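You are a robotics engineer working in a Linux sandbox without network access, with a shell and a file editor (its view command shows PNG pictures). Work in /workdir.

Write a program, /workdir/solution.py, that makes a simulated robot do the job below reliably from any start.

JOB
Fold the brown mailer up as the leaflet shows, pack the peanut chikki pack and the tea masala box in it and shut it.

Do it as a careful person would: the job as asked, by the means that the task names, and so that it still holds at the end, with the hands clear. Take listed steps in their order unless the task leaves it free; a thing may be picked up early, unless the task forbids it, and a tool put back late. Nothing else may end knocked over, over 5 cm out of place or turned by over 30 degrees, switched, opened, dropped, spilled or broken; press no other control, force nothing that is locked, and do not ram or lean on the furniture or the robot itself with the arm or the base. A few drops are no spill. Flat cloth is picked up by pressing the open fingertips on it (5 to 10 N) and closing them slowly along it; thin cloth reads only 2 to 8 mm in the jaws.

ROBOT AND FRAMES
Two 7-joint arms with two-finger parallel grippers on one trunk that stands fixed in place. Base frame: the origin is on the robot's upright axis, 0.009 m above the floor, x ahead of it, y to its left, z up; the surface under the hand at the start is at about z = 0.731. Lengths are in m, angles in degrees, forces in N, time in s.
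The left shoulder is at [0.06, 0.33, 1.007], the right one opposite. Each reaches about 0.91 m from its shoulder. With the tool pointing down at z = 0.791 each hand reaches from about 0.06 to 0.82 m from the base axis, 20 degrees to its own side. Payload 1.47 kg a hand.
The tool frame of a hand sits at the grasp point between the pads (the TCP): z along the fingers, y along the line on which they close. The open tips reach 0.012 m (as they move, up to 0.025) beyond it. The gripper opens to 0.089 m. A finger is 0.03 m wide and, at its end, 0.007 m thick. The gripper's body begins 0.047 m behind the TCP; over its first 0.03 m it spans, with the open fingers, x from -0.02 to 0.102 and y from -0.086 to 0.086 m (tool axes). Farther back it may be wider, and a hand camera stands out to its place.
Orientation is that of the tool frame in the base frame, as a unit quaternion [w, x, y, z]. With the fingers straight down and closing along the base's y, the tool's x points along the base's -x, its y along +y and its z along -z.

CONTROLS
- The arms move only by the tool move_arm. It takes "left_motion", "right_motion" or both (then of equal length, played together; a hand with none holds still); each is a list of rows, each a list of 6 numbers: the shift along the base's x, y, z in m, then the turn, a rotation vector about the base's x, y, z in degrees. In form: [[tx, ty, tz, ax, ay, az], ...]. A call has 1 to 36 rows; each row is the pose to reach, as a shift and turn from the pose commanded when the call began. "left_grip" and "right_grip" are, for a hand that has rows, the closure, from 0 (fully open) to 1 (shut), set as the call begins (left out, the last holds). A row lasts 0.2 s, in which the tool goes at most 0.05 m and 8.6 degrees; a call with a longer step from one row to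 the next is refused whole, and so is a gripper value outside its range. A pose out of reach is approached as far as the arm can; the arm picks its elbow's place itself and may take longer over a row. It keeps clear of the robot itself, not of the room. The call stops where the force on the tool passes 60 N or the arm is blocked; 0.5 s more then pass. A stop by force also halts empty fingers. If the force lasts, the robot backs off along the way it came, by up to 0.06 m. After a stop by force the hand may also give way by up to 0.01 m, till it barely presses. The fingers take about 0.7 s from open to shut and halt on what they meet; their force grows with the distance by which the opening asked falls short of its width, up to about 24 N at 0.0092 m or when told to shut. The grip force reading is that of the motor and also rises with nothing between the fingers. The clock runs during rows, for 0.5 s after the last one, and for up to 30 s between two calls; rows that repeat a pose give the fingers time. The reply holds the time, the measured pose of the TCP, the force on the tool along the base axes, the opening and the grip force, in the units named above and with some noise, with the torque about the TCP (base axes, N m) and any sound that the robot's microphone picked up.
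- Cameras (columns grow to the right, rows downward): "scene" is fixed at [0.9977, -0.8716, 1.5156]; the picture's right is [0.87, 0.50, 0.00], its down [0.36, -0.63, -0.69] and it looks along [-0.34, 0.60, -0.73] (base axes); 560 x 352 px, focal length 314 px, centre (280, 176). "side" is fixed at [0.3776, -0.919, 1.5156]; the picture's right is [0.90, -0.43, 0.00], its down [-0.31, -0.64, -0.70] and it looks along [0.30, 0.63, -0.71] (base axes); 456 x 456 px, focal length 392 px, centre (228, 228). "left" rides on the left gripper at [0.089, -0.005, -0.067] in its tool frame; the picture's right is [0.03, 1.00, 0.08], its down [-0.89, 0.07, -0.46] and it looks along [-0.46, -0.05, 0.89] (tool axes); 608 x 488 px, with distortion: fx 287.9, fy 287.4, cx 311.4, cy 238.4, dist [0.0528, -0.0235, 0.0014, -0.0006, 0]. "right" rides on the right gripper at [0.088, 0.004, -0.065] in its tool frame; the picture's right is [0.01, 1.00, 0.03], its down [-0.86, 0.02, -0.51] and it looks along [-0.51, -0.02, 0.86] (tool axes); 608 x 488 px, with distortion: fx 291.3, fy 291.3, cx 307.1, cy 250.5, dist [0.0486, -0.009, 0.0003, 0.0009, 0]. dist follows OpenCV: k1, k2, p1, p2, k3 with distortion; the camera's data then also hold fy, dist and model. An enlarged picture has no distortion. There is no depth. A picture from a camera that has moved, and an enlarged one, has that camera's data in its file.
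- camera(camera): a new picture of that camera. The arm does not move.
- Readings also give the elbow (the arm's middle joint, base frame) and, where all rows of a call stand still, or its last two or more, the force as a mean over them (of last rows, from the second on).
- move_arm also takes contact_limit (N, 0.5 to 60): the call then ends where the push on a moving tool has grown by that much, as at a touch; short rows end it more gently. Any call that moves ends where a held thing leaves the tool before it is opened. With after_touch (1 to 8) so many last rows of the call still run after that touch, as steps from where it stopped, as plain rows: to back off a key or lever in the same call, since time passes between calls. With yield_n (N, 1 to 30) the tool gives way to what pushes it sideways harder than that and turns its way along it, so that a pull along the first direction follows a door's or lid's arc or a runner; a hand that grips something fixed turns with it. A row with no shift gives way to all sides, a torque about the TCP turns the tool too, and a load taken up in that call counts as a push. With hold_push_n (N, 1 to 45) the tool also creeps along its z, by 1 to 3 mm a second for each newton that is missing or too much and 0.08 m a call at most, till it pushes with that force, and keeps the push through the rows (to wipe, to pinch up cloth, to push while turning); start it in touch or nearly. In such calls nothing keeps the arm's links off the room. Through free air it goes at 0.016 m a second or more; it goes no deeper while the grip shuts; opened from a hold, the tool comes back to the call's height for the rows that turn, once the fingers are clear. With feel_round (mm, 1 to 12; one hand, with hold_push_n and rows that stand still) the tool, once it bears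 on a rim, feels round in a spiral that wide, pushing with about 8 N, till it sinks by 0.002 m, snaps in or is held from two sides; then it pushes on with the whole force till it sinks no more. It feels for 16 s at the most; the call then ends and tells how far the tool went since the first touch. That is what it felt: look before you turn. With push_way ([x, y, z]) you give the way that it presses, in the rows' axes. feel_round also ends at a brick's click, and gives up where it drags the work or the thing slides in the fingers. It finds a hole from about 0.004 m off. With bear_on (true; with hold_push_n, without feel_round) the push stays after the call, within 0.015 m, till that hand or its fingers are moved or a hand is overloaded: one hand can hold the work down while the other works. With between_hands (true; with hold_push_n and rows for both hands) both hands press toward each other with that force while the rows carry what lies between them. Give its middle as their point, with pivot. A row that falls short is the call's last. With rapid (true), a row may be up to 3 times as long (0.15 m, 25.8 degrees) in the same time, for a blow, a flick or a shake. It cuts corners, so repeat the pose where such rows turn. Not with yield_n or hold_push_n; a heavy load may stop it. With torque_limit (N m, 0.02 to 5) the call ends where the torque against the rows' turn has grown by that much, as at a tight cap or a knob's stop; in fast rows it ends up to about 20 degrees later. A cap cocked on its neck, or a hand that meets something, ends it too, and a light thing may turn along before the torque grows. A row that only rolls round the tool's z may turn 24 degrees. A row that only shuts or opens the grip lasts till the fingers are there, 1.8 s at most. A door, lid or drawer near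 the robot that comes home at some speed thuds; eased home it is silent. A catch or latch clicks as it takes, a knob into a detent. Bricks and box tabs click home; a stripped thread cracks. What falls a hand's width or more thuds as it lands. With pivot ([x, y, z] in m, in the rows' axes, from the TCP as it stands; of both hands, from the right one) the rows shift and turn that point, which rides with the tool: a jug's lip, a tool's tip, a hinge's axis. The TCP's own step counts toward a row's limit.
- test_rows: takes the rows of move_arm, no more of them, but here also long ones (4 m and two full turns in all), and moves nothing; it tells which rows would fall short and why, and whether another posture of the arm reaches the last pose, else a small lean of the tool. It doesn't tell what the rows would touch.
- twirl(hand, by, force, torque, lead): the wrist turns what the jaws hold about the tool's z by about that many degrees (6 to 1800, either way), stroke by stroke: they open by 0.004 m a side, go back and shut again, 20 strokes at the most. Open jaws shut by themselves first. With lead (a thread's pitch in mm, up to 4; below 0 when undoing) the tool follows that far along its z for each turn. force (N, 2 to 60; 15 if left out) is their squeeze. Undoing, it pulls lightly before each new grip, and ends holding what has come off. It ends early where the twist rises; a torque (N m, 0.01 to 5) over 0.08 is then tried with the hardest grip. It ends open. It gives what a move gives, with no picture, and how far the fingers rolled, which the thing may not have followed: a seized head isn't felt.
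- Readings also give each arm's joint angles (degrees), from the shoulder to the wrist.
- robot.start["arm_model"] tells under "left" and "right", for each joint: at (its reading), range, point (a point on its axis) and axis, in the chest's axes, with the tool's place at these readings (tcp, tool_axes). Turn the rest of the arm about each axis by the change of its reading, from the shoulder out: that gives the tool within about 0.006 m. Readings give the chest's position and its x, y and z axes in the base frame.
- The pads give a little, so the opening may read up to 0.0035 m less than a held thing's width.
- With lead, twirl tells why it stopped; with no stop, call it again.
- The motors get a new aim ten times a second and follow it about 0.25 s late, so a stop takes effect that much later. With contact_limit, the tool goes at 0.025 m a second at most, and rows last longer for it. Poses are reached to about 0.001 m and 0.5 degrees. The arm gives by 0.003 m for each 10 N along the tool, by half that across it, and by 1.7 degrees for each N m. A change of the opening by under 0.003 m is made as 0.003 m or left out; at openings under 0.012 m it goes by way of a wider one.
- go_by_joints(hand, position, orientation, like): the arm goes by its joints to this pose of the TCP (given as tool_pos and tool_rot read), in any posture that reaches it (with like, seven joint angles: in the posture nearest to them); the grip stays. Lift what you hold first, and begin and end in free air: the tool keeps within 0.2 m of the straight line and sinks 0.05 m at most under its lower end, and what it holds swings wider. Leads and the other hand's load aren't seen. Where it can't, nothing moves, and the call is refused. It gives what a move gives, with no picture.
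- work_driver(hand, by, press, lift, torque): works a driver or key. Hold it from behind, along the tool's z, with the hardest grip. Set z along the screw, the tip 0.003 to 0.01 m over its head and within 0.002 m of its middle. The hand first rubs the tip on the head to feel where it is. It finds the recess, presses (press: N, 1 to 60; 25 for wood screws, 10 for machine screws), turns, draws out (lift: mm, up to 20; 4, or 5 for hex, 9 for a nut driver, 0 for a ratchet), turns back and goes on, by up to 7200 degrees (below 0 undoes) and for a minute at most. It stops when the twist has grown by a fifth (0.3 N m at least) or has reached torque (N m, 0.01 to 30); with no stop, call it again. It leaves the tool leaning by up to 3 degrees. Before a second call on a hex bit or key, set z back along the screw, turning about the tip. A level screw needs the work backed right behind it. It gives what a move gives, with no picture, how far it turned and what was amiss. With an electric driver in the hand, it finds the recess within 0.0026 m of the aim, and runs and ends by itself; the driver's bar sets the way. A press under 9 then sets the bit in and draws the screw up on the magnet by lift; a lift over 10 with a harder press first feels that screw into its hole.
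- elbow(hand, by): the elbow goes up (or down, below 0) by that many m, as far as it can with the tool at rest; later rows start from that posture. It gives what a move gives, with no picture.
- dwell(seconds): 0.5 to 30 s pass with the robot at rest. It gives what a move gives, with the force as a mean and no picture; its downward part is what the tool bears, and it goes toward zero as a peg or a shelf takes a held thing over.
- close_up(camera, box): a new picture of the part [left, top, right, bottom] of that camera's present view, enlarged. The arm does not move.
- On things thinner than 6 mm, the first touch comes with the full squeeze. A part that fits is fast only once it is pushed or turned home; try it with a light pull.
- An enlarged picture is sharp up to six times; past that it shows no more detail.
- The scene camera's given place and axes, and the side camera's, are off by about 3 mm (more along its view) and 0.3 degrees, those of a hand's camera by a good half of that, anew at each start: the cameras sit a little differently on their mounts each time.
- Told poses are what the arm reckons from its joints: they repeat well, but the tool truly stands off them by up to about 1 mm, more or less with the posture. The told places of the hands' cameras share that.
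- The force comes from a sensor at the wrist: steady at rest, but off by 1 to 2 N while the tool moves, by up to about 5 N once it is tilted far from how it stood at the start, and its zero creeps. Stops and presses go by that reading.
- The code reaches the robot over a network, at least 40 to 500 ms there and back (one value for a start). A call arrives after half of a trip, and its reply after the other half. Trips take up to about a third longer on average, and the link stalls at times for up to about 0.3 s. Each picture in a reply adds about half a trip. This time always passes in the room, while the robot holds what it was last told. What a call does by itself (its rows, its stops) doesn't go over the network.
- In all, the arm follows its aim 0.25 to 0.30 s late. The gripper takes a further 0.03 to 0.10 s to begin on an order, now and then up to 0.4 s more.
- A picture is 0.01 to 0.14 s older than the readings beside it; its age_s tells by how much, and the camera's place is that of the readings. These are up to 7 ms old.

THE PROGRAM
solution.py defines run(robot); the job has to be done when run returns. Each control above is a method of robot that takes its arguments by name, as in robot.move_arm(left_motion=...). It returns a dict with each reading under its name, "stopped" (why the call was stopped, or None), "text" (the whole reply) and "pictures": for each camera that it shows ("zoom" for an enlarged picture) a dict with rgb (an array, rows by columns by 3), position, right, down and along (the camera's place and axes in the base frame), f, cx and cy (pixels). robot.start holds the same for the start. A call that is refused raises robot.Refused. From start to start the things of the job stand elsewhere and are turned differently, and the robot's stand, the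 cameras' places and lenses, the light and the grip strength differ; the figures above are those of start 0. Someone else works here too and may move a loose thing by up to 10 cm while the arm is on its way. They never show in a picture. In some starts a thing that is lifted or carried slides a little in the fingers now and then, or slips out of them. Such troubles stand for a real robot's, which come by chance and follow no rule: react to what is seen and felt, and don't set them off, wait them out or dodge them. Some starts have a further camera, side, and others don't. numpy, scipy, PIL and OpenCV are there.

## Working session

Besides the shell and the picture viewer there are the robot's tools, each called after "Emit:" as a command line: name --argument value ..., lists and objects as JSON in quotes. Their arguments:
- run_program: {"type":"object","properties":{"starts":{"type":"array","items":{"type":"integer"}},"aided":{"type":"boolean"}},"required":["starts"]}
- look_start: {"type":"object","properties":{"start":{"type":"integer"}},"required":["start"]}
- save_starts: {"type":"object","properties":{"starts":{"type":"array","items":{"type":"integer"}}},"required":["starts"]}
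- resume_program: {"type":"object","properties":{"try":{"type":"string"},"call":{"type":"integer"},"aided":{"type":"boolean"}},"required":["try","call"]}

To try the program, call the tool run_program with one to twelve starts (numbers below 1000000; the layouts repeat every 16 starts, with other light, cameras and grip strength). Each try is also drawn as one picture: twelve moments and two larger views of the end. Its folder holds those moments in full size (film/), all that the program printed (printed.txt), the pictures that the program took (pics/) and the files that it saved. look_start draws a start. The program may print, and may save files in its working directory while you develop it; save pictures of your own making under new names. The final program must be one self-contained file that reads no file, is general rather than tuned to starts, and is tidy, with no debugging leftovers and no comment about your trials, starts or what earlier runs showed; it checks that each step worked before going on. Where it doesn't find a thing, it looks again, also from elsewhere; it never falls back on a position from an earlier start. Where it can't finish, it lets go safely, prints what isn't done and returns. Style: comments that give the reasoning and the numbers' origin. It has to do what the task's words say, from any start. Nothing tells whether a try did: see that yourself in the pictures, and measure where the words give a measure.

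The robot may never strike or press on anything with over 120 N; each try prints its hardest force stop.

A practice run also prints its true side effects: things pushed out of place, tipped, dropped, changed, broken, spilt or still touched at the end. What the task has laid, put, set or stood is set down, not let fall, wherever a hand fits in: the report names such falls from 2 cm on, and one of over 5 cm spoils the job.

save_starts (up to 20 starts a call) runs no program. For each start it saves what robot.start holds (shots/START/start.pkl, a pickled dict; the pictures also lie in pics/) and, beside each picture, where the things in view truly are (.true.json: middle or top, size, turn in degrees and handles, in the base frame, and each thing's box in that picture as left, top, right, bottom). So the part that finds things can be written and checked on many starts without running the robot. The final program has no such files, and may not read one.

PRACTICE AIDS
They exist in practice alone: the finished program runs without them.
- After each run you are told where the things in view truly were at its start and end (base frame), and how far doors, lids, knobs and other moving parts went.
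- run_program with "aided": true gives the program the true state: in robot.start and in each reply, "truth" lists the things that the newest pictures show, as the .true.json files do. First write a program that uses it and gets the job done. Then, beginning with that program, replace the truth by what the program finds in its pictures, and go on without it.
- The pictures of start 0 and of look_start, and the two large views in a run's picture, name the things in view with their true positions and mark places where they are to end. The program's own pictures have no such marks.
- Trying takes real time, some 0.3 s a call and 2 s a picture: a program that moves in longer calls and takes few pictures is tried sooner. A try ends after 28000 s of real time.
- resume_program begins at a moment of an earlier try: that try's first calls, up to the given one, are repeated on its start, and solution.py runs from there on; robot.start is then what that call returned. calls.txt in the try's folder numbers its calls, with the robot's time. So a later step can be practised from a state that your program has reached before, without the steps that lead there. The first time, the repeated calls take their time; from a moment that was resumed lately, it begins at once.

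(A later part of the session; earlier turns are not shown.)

```bash
cd /workdir && wc -l dev/*.py solution.py && cat dev/p1_core.py
```

```text
     1 dev/armmodel.py
    40 dev/exp.py
     6 dev/exp2.py
    16 dev/exp3.py
     5 dev/exp4.py
    11 dev/lay.py
   148 dev/lib0.py
    20 dev/loc.py
   403 dev/p1_core.py
   261 dev/p2_eyes.py
   380 dev/p3_job.py
    14 dev/reach.py
   105 dev/shim.py
   215 dev/sim.py
    15 dev/sum.py
    14 dev/sw.py
    38 dev/tools.py
     9 dev/z.py
  1190 solution.py
  2891 total
import re
from contextlib import contextmanager

import cv2
import numpy as np
from scipy.ndimage import map_coordinates
from scipy.optimize import least_squares
from scipy.spatial.transform import Rotation

U, V, W = np.eye(3)
WARM, GREEN = np.array([2.0, -1.0, -1.0]), np.array([-1.0, 2.0, -1.0])
TABLE = 735.0
PACK = (86.0, 44.0, 19.0)


class Failed(Exception):
    """A step that could not be made to work."""


def sin(degrees):
    return np.sin(np.radians(degrees))


def cos(degrees):
    return np.cos(np.radians(degrees))


def heading(degrees):
    return np.array([cos(degrees), sin(degrees), 0.0])


def turn(axis, degrees):
    return cv2.Rodrigues(np.asarray(axis, float) * np.radians(degrees))[0]


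def turn_between(start, end):
    """Rotation vector, in degrees, that takes one orientation to another."""
    return Rotation.from_matrix(end @ start.T).as_rotvec(degrees=True)


def between(*keys, every=8.0):
    """The key rows with rows filled in, so that no number changes by more than `every`."""
    keys = np.array(keys, float)
    rows = [keys[0]]
    for a, b in zip(keys, keys[1:]):
        rows += list(np.linspace(a, b, int(np.ceil(np.abs(b - a).max() / every)) + 1)[1:])
    return rows


# ---------------------------------------------------------------- the blank

CARD = 3.0
RIDGE = 66.3


def rectangle(u0, u1, v0, v1):
    return [(u0, v0), (u1, v0), (u1, v1), (u0, v1)]


def blank_panels():
    """name: (parent, a point of the crease, the crease's axis, outline), all on the flat blank."""
    panels = {
        'base': (None, None, None, rectangle(-54, 54, -93, 93)),
        'front wall': ('base', (-54, 0), V, rectangle(-117, -54, -90, 90)),
        'back wall': ('base', (54, 0), -V, rectangle(54, 117, -90, 90)),
        'lid': ('back wall', (117, 0), -V, rectangle(117, 221, -81, 81)),
        'tuck flap': ('lid', (221, 0), -V, [(221, -77), (260, -77), (272, -71), (278, -58), (278, 58), (272, 71),
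                                           (260, 77), (221, 77)]),
    }
    ear = [(57, 90), (114.5, 90), (113, 115), (99.5, 139.5), (61, 139.5), (57, 135.5)]
    wing = [(119.5, 81), (215, 81), (197, 136), (163, 136), (144, 123), (128, 106), (121, 92)]
    for side, s in (('left ', 1), ('right ', -1)):
        for name, parent, crease, outline in (
                ('front ear', 'front wall', 90, [(-u, v) for u, v in ear]),
                ('back ear', 'back wall', 90, ear),
                ('outer wall', 'base', 93, rectangle(-55.5, 55.5, 93, 156)),
                ('wall top', side + 'outer wall', 156, rectangle(-51.5, 51.5, 156, 163.3)),
                ('inner wall', side + 'wall top', 163.3, [(-51, 163.3), (51, 163.3), (48, 223.5), (-48, 223.5)]),
                ('lid wing', 'lid', 81, wing)):
            panels[side + name] = (parent, (0, s * crease), s * U, [(u, s * v) for u, v in outline])
    return panels


PANELS = blank_panels()


def panel_place(name, folds):
    """(shift, rotation) that take a panel's flat (u, v, 0) to its mid-plane with the creases at `folds`."""
    parent, crease, axis, _ = PANELS[name]
    if parent is None:
        return W * CARD / 2, np.eye(3)
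    shift, rotation = panel_place(parent, folds)
    folded = rotation @ turn(axis, folds.get(name, 0.0))
    return shift + (rotation - folded) @ (*crease, 0.0), folded


class Mailer:
    """What is known of the mailer: its frame in the robot's, and the angle of each crease."""

    name, tint, least = 'brown mailer', WARM, 0.33

    def __init__(self):
        self.origin = np.array([570.0, 0.0, TABLE])
        self.yaw = 0.0
        self.folds = {name: 0.0 for name in PANELS if name != 'base'}

    @property
    def axes(self):
        return turn(W, self.yaw)

    def parts(self):
        """The corners of each panel, in the robot's frame."""
        parts = []
        for name, (*_, outline) in PANELS.items():
            shift, rotation = panel_place(name, self.folds)
            corners = np.array([(u, v, w) for u, v in outline for w in (-CARD / 2, CARD / 2)])
            parts.append(self.origin + (shift + corners @ rotation.T) @ self.axes.T)
        return parts


# ---------------------------------------------------------------- the hands

WIDEST = 88.9
STANDBY = np.array([-130.0, 260.0, 230.0])


def tool(camera, front=0.0, out=0.0):
    """Fingers down with the hand's camera toward the heading `camera`; then the hand leans to the front and outward."""
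    return turn(U, -out) @ turn(V, -front) @ turn(W, camera) @ np.diag([1.0, -1.0, -1.0])


def tip_z(opening):
    """How far the tips reach past the TCP: they swing on 55 mm links, from 12 mm when open to 25 mm when shut."""
    return np.sqrt(55.0 ** 2 - (opening / 2 - 9.0) ** 2) - 30.0


def put(point, rotation, local):
    """The pose that brings the tool's point `local` to `point`."""
    return np.asarray(point, float) - rotation @ local, rotation


def moved(pose, by):
    return pose[0] + np.asarray(by, float), pose[1]


def tips_at(point, rotation, opening=0.0):
    return put(point, rotation, (0.0, 0.0, tip_z(opening)))


def tip_on(point, normal, rotation, opening=0.0, fingers=(-1, 1)):
    """The pose in which those fingers' tips just touch a face at `point`, from the side of its normal."""
    corners = np.array([(s * x, finger * (opening / 2 + y), tip_z(opening) - back)
                        for x, y, back in ((12, 0, 0), (12, 6, 0), (15, 0, 3), (15, 6, 3), (5, 13, 9))
                        for s in (-1, 1) for finger in fingers])
    middle = np.array([0.0, np.mean(fingers) * (opening / 2 + 3), tip_z(opening)])
    standoff = ((middle - corners) @ rotation.T @ normal).max()
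    return put(point + standoff * normal, rotation, middle)


def behind(panel, spot, folds, rotation, opening=0.0, fingers=(-1, 1)):
    """The pose with the tips on a panel's outer face, at the place `spot` of the flat blank."""
    shift, axes = panel_place(panel, folds)
    return tip_on(shift + axes @ (*spot, -CARD / 2), -axes[:, 2], rotation, opening, fingers)


def pinching(panel, spot, folds, flat, swivel):
    """The pose with the shut tips on a panel at `spot`. On the flat blank the tool would stand at `flat`, turned by `swivel`."""
    shift, axes = panel_place(panel, folds)
    return tips_at(shift + axes @ (*spot, 0.0), axes @ turn(W, swivel) @ flat)


def upright(rotation):
    """The orientation without its lean."""
    return Rotation.align_vectors([-W], [rotation[:, 2]])[0].as_matrix() @ rotation


def in_rows(poses, step):
    """The way from the first pose through the others, cut into rows that the robot takes (8.6 degrees at most)."""
    rows = []
    for (start, start_rotation), (end, end_rotation) in zip(poses, poses[1:]):
        twist = turn_between(start_rotation, end_rotation)
        count = int(np.ceil(max(np.linalg.norm(end - start) / step, np.linalg.norm(twist) / 8.2, 1.0)))
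        rows += [(start + (end - start) * k / count, turn(twist, k / count) @ start_rotation) for k in range(1, count + 1)]
    return rows


class Arm:
    """The kinematics of one arm, from the robot's own model of it."""

    def __init__(self, model, chest):
        self.at = np.array(model['at'])
        self.low, self.high = np.array(model['range']).T
        self.points = np.array(model['point']) * 1000 + chest
        self.axes = np.array(model['axis']) / np.linalg.norm(model['axis'], axis=1)[:, None]
        self.tcp = np.array(model['tcp']) * 1000 + chest
        self.tool = Rotation.from_matrix(np.array(model['tool_axes']).T).as_matrix()

    def forward(self, joints):
        """The TCP's position and orientation, their Jacobians, and points along the arm from elbow to hand."""
        shift, rotation, points, axes = np.zeros(3), np.eye(3), [], []
        for point, axis, angle in zip(self.points, self.axes, joints - self.at):
            points.append(shift + rotation @ point)
            axes.append(rotation @ axis)
            rotation = rotation @ turn(axis, angle)
            shift = points[-1] - rotation @ point
        tcp = shift + rotation @ self.tcp
        rotation = rotation @ self.tool
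        limb = np.vstack([np.linspace(points[3], points[5], 6), tcp - np.outer((220, 160, 100), rotation[:, 2])])
        return tcp, rotation, np.cross(axes, tcp - points).T, np.transpose(axes), limb

    def solve(self, pose, joints):
        """The joints nearest to those given that reach a pose, and by how many mm they miss it."""
        lever = 300.0  # mm that weigh as much as a radian
        for _ in range(40):
            position, rotation, linear, angular, _ = self.forward(joints)
            error = np.r_[(pose[0] - position) / lever, np.radians(turn_between(rotation, pose[1]))]
            if np.linalg.norm(error) * lever < 0.3:
                break
            jacobian = np.vstack([linear / lever, angular])
            step = jacobian.T @ np.linalg.solve(jacobian @ jacobian.T + 1e-3 * np.eye(6), error)
            joints = np.clip(joints + np.degrees(step) * min(1, 0.3 / np.abs(step).max()), self.low, self.high)
        return joints, np.linalg.norm(error) * lever


class Hand:
    """One hand, driven in the mailer's frame. The right one sees that frame mirrored, so each stroke
    is written once, for the left hand and the left half of the blank."""

    def __init__(self, robot, mailer, name):
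        self.robot, self.mailer, self.name = robot, mailer, name
        self.side = 1 if name == 'left' else -1
        self.mirror = np.diag([1.0, self.side, 1.0])
        self.arm = Arm(robot.start['arm_model'][name], np.array(robot.start['chest position']) * 1000)
        self.reply = robot.start
        self.target = self.measured()
        self.zero, self.mount = np.zeros(3), np.zeros(6)
        self.other, self.load, self.carrying, self.clicked = None, None, False, False

    def reading(self, what):
        return np.array(self.reply[f'{self.name}_{what}'], float)

    def measured(self):
        return self.reading('tool_pos') * 1000, Rotation.from_quat(np.roll(self.reading('tool_rot'), -1)).as_matrix()

    @property
    def axes(self):
        return self.mailer.axes @ self.mirror

    def to_base(self, pose):
        return self.mailer.origin + self.axes @ pose[0], self.axes @ pose[1] @ self.mirror

    def from_base(self, pose):
        return self.axes.T @ (pose[0] - self.mailer.origin), self.axes.T @ pose[1] @ self.mirror

    @property
    def aim(self):
        return self.from_base(self.target)

    @property
    def pose(self):
        return self.from_base(self.measured())

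    @property
    def opening(self):
        return float(self.reading('opening')) * 1000

    @property
    def force(self):
        """The force on the tool since the last tare."""
        return self.axes.T @ (self.reading('ft_force') - self.zero)

    def parts(self):
        """Boxes round the fingers, knuckles, palm, camera and forearm, in the robot's frame."""
        (position, rotation), half, tip = self.measured(), self.opening / 2, tip_z(self.opening)
        boxes = [cuboid((-x, x), (s * (half - 2), s * y), z) for s in (-1, 1)
                 for x, y, z in ((17, half + 14, (tip - 50, tip + 2)), (10, half / 2 + 66, (-90, tip - 40)))]
        boxes += [cuboid((-58, 35), (-53, 53), (-170, -45)), cuboid((30, 115), (-20, 20), (-125, -55))]
        limb = self.arm.forward(self.reading('joint angles'))[4]
        return [position + box @ rotation.T for box in boxes] + [point + cuboid(*[(-50, 50)] * 3) for point in limb[:7]]

    def tare(self):
        self.zero = self.reading('ft_force')

    def go(self, *poses, grip=None, step=40.0, settle=0, **options):
        """Move through the poses, `step` mm a row at most, with the jaws going to `grip` mm.
        `settle` rows at the end stand still, which gives a mean force. Tells whether the move was stopped."""
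        rows = in_rows([self.target, *map(self.to_base, poses)], step)
        rows += rows[-1:] * settle
        if grip is not None:
            options[self.name + '_grip'] = float(np.clip(1 - grip / WIDEST, 0, 1))
        while rows:
            part, (start, start_rotation) = rows[:36], self.target
            options[self.name + '_motion'] = [np.r_[(position - start) / 1000, turn_between(start_rotation, rotation)].tolist()
                                              for position, rotation in part]
            self.reply = self.robot.move_arm(**options)
            self.clicked |= 'click' in self.reply['text']
            self.target, done = part[-1], len(part)
            if self.reply['stopped'] or 'out of reach' in self.reply['text']:
                self.target = self.measured()
            if self.reply['stopped']:
                self.other.bear_again(self.reply)
                # Card that has touched both fingers counts as held, so sliding off it ends the call too.
                let_go = re.search(r'row (\d+).*left the tool', self.reply['text'])
                if not let_go or self.carrying:
                    return True
                done = int(let_go[1]) - 1
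            rows = rows[done:]
        return False

    def shift(self, by, **options):
        position, rotation = self.aim
        return self.go((position + by, rotation), **options)

    def give(self):
        """mm that the tips give way per newton: the joint servos' stiffness (N m/rad) and the wrist's own."""
        _, rotation, linear, *_ = self.arm.forward(self.reading('joint angles'))
        servos = linear @ np.diag(1e-3 / np.array([1330, 1330, 880, 880, 880, 700, 700])) @ linear.T
        return self.axes.T @ (servos + rotation @ np.diag([0.17, 0.17, 0.33]) @ rotation.T) @ self.axes

    def bear(self, force, within):
        """Lean on what lies ahead till it pushes back with `force`. False if nothing does within so many mm."""
        size, start, self.load = np.linalg.norm(force), self.pose[0], None
        for _ in range(12):
            missing = force - self.force
            if abs(missing @ force) / size < 0.8 + 0.1 * size:
                self.load = force
                return True
            if np.linalg.norm(self.pose[0] - start) > within:
                break
            self.shift(-0.9 * self.give() @ missing, step=4, settle=2)
        return False

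    def bear_again(self, reply):
        """A stop of the other hand takes this one's push off as well."""
        if self.load is not None:
            self.reply = reply
            self.target = self.to_base(moved(self.pose, -self.give() @ self.force))
            self.bear(self.load, within=10)

    def let_up(self):
        """Take the load off the way it was put on, so that nothing is dragged."""
        self.load = None
        self.shift(self.give() @ self.force, step=5)

    def room(self, joints, rows, staying):
        """Degrees left to the nearest joint stop while the arm follows the rows; below 0 if it cannot.
        A joint that has to race (50 degrees a row), as near a straight wrist, counts like a stop, and so does
        nearing the other arm (links 100 mm thick). A hand that is staying leaves the other half of the mailer free."""
        least, other = 25.0, self.other.arm.forward(self.other.reading('joint angles'))[4]
        for pose in rows:
            before = joints
            joints, miss = self.arm.solve(self.to_base(pose), before)
            limb = self.arm.forward(joints)[4]
            gap = np.linalg.norm(limb[:, None] - other, axis=2).min() - 100
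            if staying:
                gap = min(gap, self.side * limb[0, 1] - 100, (limb[5] - self.mailer.origin) @ self.axes[:, 1] - 20)
            margins = [*(joints - self.arm.low), *(self.arm.high - joints), 50 - np.abs(joints - before).max(),
                       gap / 2, -miss if miss > 1 else 99]
            if min(margins) < least: self.why = int(np.argmin(margins))
            least = min(least, *margins)
            if least < -30:
                break
        return least

    def swing_to(self, pose, poses=(), staying=False, dry=False):
        """Go to a pose high over the table by the joints, in a posture from which the `poses` can be followed.
        The wrist cannot roll right round, so both ways round and several elbow swings are tried."""
        position, rotation = self.to_base(pose)
        rows = in_rows([pose, pose, *poses], 50)
        reach = position - self.arm.points[0]
        inward = -self.side * np.degrees(np.arctan2(reach[1], reach[0]))
        postures = []
        for swing in (0, 35, -35, 70, -70):
            for roll in (-110, 0, 110):
                joints, miss = self.arm.solve((position, rotation), np.array([inward - swing, 0, swing, 110, 0, 80, roll]))
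                if miss < 1:
                    postures.append((self.room(joints, rows, staying) - 0.1 * abs(swing), joints.tolist(), swing, getattr(self, 'why', -1)))
            if postures and max(postures)[0] > 15:
                break
        if not postures:
            raise Failed(f"the work is out of the {self.name} hand's reach")
        self.dbg = max(postures)
        if dry: return postures
        goal = dict(hand=self.name, position=(position / 1000).tolist(), like=max(postures)[1],
                    orientation=np.roll(Rotation.from_matrix(rotation).as_quat(), 1).tolist())
        try:
            self.reply = self.robot.go_by_joints(**goal)
        except self.robot.Refused:
            self.go((pose[0], self.aim[1]))
            self.reply = self.robot.go_by_joints(**goal)
        self.target = self.measured() if self.reply['stopped'] else (position, rotation)

    def enter(self, way_in, work=(), grip=0.0, staying=False):
        """From standby along `way_in`, in a posture that also suits the poses of the `work` to come."""
        self.swing_to((STANDBY, upright(way_in[0][1])), [*way_in, *work], staying)
        if self.go(*way_in, grip=grip, settle=2):
            raise Failed(f'the {self.name} hand ran into something')
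        self.tare()

    def leave(self, *way_out):
        """Along `way_out` to the standby place."""
        self.load = None
        self.go(*way_out, (STANDBY, upright((way_out[-1] if way_out else self.aim)[1])))
```

```bash
cd /workdir && cat dev/p2_eyes.py
```

```text
# ---------------------------------------------------------------- seeing

def cuboid(*spans):
    return np.stack(np.meshgrid(*spans), -1).reshape(-1, 3).astype(float)


class Pack:
    """A flat carton: the middle of its underside, the heading of its length, and its size."""

    def __init__(self, name, tint, least):
        self.name, self.tint, self.least = name, tint, least
        self.origin, self.yaw, self.size = np.zeros(3), 0.0, np.array(PACK)

    def parts(self):
        return [self.origin + cuboid((-0.5, 0.5), (-0.5, 0.5), (0, 1)) * self.size @ turn(W, self.yaw).T]


class View:
    """A picture from a hand's camera, in colours relative to the table's."""

    def __init__(self, hand, picture, grey=None):
        self.hand, self.mount, self.masks = hand, hand.mount, {}
        self.position = np.array(picture['position']) * 1000
        self.axes = np.array([picture['right'], picture['down'], picture['along']]).T
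        self.lens = np.array([[picture['f'], 0, picture['cx'] - 0.5], [0, picture.get('fy', picture['f']), picture['cy'] - 0.5], [0, 0, 1]])
        rgb = cv2.undistort(picture['rgb'].astype(np.float32) + 4, self.lens, np.array(picture.get('dist', np.zeros(5))))
        self.hidden = rgb.min(axis=2) < 3
        self.hidden |= self.silhouette(hand.parts()[:4] + hand.other.parts())
        self.hidden = cv2.dilate(self.hidden.astype(np.uint8), np.ones((9, 9)), borderValue=1) > 0
        smooth = cv2.GaussianBlur(rgb, (0, 0), 0.8)
        if grey is None:
            around = self.project(hand.mailer.origin + cuboid(np.arange(-50, 260, 10), np.arange(-400, 410, 10), 0))
            colours = self.at(smooth, around[~self.at(self.hidden, around)])
            warmth = np.log(colours) @ WARM
            grey = np.median(colours[np.abs(warmth - np.percentile(warmth, 20)) < 0.12], axis=0)
        self.grey, self.rgb, self.logs = grey, rgb / grey, np.log(np.maximum(smooth, 1) / grey)

    def closer(self, thing):
        """An enlarged view of the thing."""
        pixels, size = self.project(np.vstack(thing.parts())), np.array(self.hidden.shape[::-1])
        half = size / 2 * np.clip(((np.ptp(pixels, axis=0) + 40) / size).max(), 0.25, 1)
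        middle = np.clip((pixels.min(axis=0) + pixels.max(axis=0)) / 2, half, size - half)
        reply = self.hand.robot.close_up(camera=self.hand.name, box=np.r_[middle - half, middle + half].astype(int).tolist())
        return View(self.hand, reply['pictures']['zoom'], self.grey)

    def turned(self):
        return self.axes @ turn(self.mount[3:], 1)

    def project(self, points):
        local = ((points - self.position) @ self.turned() - self.mount[:3]) @ self.lens.T
        return local[..., :2] / np.maximum(local[..., 2:], 10)

    def on_plane(self, pixel, z):
        eye, ray = self.position + self.turned() @ self.mount[:3], self.turned() @ np.linalg.solve(self.lens, (*pixel, 1))
        return eye + ray * (z - eye[2]) / min(ray[2], -0.05)

    def at(self, image, pixels):
        columns, rows = np.moveaxis(np.clip(np.rint(pixels), 0, np.array(image.shape[1::-1]) - 1).astype(int), -1, 0)
        return image[rows, columns]

    def silhouette(self, parts):
        mask = np.zeros(self.hidden.shape, np.uint8)
        for part in parts:
            if ((part - self.position) @ self.axes[:, 2]).max() > 10:
                cv2.fillConvexPoly(mask, cv2.convexHull((self.project(part) * 8).astype(np.int32)), 1, shift=3)
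        return mask > 0

    def coloured(self, thing):
        """Where the picture has the thing's colour, with its print filled in."""
        if thing not in self.masks:
            mask = cv2.morphologyEx((self.logs @ thing.tint > thing.least).astype(np.uint8), cv2.MORPH_CLOSE, np.ones((3, 3)))
            rims, _ = cv2.findContours(mask & ~self.hidden, cv2.RETR_EXTERNAL, cv2.CHAIN_APPROX_SIMPLE)
            self.masks[thing] = cv2.drawContours(0 * mask, [rim for rim in rims if cv2.contourArea(rim) > 80], -1, 1, -1)
        return self.masks[thing]

    def outline(self, thing, reach):
        """Points along the outline that the thing should have, and the picture's edge within `reach` px of each.
        Gives each point's two corners and share between them, its outward normal, the edge, and how far off that is."""
        parts, rows, first = thing.parts(), [], 0
        for part in parts:
            pixels = self.project(part)
            hull = cv2.convexHull(pixels.astype(np.float32), returnPoints=False)[:, 0]
            for a, b in zip(hull, np.roll(hull, -1)):
                along = pixels[b] - pixels[a]
                length = np.linalg.norm(along)
                rows += [(first + a, first + b, share, *(pixels[a] + share * along), along[1] / length, -along[0] / length)
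                         for share in np.arange(2, length - 1, 3) / length]
            first += len(part)
        rows = np.reshape(rows, (-1, 7))
        covered = self.silhouette(parts)
        across = rows[:, None, 3:5] + rows[:, None, 5:] * np.array([-3, 2, 4])[:, None]
        rows = rows[(self.at(covered, across) == (True, False, False)).all(axis=1) & ~self.at(self.hidden, across).any(axis=1)]
        points, normals = rows[:, 3:5], rows[:, 5:]
        # First the nearest step from the thing's colour to another, then the middle of its slope.
        steps = np.arange(-reach - 1, reach + 2)
        inside = self.at(self.coloured(thing), points[:, None] + normals[:, None] * steps[:, None])
        cost = np.where(inside[:, :-1] > inside[:, 1:], np.abs(steps[1:] - 0.5), np.inf)
        off = steps[1:][cost.argmin(axis=1)] - 0.5
        near = np.arange(-3, 3.1, 0.5)
        profile = map_coordinates(self.rgb @ thing.tint, (points[:, None] + normals[:, None] * (off[:, None] + near)[..., None]).T[::-1], order=1).T
        slope = np.maximum(-np.diff(profile), 1e-6) ** 2
        off += slope @ (near[1:] - 0.25) / slope.sum(axis=1)
        edges = points + normals * off[:, None]
        off[np.isinf(cost.min(axis=1)) | self.at(self.hidden, edges + 2 * normals)] = np.inf
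        return rows[:, :2].astype(int), rows[:, 2:3], normals, edges, off

    def agreement(self, thing):
        """The share of the thing's outline that the picture bears out, to 2 px."""
        off = self.outline(thing, 3)[4]
        return np.sum(np.abs(off) < 2) / max(len(off), 30)

    def overlap(self, thing, seen):
        drawn = self.silhouette(thing.parts()) & ~self.hidden
        return np.count_nonzero(drawn & seen) / max(np.count_nonzero(drawn | seen), 1)


def fit(thing, views, free, reaches=(12, 8, 5, 3, 3)):
    """Move the unknowns, each given as (store, key, how far it may be off), till the outline lies on the pictures' edges."""
    prior, slack = np.array([(store[key], slack) for store, key, slack in free]).T
    x = np.zeros(len(free))

    def misses(x):
        for (store, key, _), value in zip(free, prior + slack * x):
            store[key] = value
        corners, all_misses = np.vstack(thing.parts()), [x]
        for view, (ends, share, normals, edges, off) in zip(views, outlines):
            points = view.project(corners[ends[:, 0]] * (1 - share) + corners[ends[:, 1]] * share)
            miss = ((points - edges) * normals).sum(axis=1)[np.isfinite(off)]
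            all_misses.append(miss / np.sqrt(1 + (3 * miss / reach) ** 2))
        return np.concatenate(all_misses)

    for reach in reaches:
        outlines = [view.outline(thing, reach) for view in views]
        x = least_squares(misses, x, max_nfev=5).x
        misses(x)


def placing(thing, mm=10, degrees=5):
    return [(thing.origin, 0, mm), (thing.origin, 1, mm), (vars(thing), 'yaw', degrees)]


def find(thing, view, yaws):
    """Put the thing on the patch of its colour that its silhouette covers best; gives the share that they have in common."""
    count, patches, _, middles = cv2.connectedComponentsWithStats(view.coloured(thing))
    z, best = thing.origin[2], (0.0, thing.yaw, tuple(thing.origin))
    for patch in range(1, count):
        seen, place = patches == patch, view.on_plane(middles[patch], z)
        if not 400 < np.linalg.norm(place[:2]) < 950:
            continue
        for thing.yaw in yaws:
            thing.origin[:] = place
            for _ in range(3):
                drawn = cv2.moments((view.silhouette(thing.parts()) & ~view.hidden).astype(np.uint8), True)
                if drawn['m00']:
                    thing.origin += place - view.on_plane(np.array([drawn['m10'], drawn['m01']]) / drawn['m00'], z)
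            best = max(best, (view.overlap(thing, seen), thing.yaw, tuple(thing.origin)))
    share, thing.yaw, thing.origin[:] = best
    return share


def look(hand, at, camera, aside):
    """A view of the place `at`, with the hand `aside` mm off toward the heading `camera`, between open fingers."""
    position = at + hand.mirror @ heading(camera) * aside + 330 * W
    reach = (position - hand.arm.points[1]) * (1, 1, 0)
    position -= reach * max(1 - 610 / np.linalg.norm(reach), 0)
    hand.swing_to(hand.from_base((position, hand.mirror @ tool(camera) @ hand.mirror)))
    if hand.opening < WIDEST - 2:
        hand.go(hand.aim, grip=WIDEST)
    return View(hand, hand.robot.camera(camera=hand.name)['pictures'][hand.name])


def find_blank(hands):
    mailer = hands[0].mailer
    for place in ((620, 0), (620, 200), (720, 100)):
        for hand in hands:
            view = look(hand, hand.mirror @ (*place, TABLE), 115, 150)
            hand.leave()
            if find(mailer, view, range(-180, 180, 10)) > 0.7:
                fit(mailer, [view], [*placing(mailer, 30, 10), (mailer.origin, 2, 15)], (24, 16, 10, 6, 3))
                if view.agreement(mailer) > 0.75:
                    return
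            mailer.origin[:], mailer.yaw = (570, 0, TABLE), 0.0
    raise Failed('the flat mailer was not found')


def survey(hands):
    """Measure where the blank lies, and with it how each hand's camera sits on its mount."""
    mailer, toucher = hands[0].mailer, hands[1]
    for _ in range(3):
        find_blank(hands)
        views = []
        for hand in hands:
            views += [look(hand, mailer.origin + mailer.axes @ (60, 0, 0), camera, 130).closer(mailer) for camera in (-170, 10, 115)]
            hand.leave()
        mounts = [(hand.mount, k, slack) for hand in hands for k, slack in enumerate((0.5, 0.5, 0.8, 0.05, 0.05, 0.05))]
        fit(mailer, views, [*placing(mailer), (mailer.origin, 2, 10)], (12, 8))
        fit(mailer, views, placing(mailer) + mounts, (8, 5))
        if min(view.agreement(mailer) for view in views) > 0.7:
            way_in = [tip_on(np.array([0, 30, CARD + w]), W, tool(90)) for w in (97, 5)]
            toucher.enter(way_in)
            touched = toucher.shift(-12 * W, step=1, contact_limit=3) and toucher.bear(4 * W, within=4)
            height = toucher.pose[0][2] - tip_z(0) - CARD
            toucher.leave(way_in[0])
            if touched:
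                mailer.origin[2] += height
                fit(mailer, views, placing(mailer) + mounts, (5, 3, 3))
                return
    raise Failed('the mailer could not be measured')


def raised(mailer, name):
    return name != 'base' and (mailer.folds[name] != 0 or raised(mailer, PANELS[name][0]))


def see_mailer(hand, *doubtful):
    """Measure anew where the mailer stands and how far its creases are folded. The `doubtful` ones may be anywhere."""
    mailer = hand.mailer
    before = tuple(mailer.origin), mailer.yaw, dict(mailer.folds)
    free = placing(mailer) + [(mailer.folds, name, 2) for name in mailer.folds if raised(mailer, name)]
    for camera in (115, 70):
        view = look(hand, mailer.origin + 20 * U, camera, 160)
        for lost in (False, True):
            if lost:
                find(mailer, view, mailer.yaw + np.arange(-40, 41, 10))
            for name in doubtful:
                expected, scores = mailer.folds[name], []
                for mailer.folds[name] in np.arange(expected + 12, -7, -6):
                    scores.append((view.overlap(mailer, view.coloured(mailer) > 0) - 5e-5 * abs(mailer.folds[name] - expected), mailer.folds[name]))
                mailer.folds[name] = max(scores)[1]
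            fit(mailer, [view], free)
            if view.agreement(mailer) > 0.7:
                fit(mailer, [view.closer(mailer)], free, (5, 3))
                return
            mailer.origin[:], mailer.yaw = before[:2]
            mailer.folds.update(before[2])
    raise Failed('the mailer does not look as it should')


def see_pack(hand, pack):
    """Find the pack on the table, first round its last known place. Gives the hand on whose side it lies."""
    mailer = hand.mailer
    places = [(hand, pack.origin.copy())] * bool(pack.origin.any())
    places += [(seer, mailer.origin + seer.mirror @ place) for place in ((60, 310, 0), (170, 170, 0)) for seer in (hand, hand.other)]
    for seer, place in places:
        for _ in range(2):
            view = look(seer, place, -120, 100)
            pack.origin[2], pack.size[:] = mailer.origin[2], PACK
            if find(pack, view, range(0, 180, 15)) < 0.5:
                break
            free = placing(pack) + [(pack.size, k, slack) for k, slack in enumerate((10, 5, 2))]
            fit(pack, [view], free, (8, 5, 3))
            if not view.at(view.hidden, view.project(pack.parts()[0])).any():
                view = view.closer(pack)
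                fit(pack, [view], free, (10, 5, 3))
                if view.agreement(pack) > 0.7:
                    return seer
            place = pack.origin.copy()
        seer.leave()
    raise Failed(f'the {pack.name} was not found')
```

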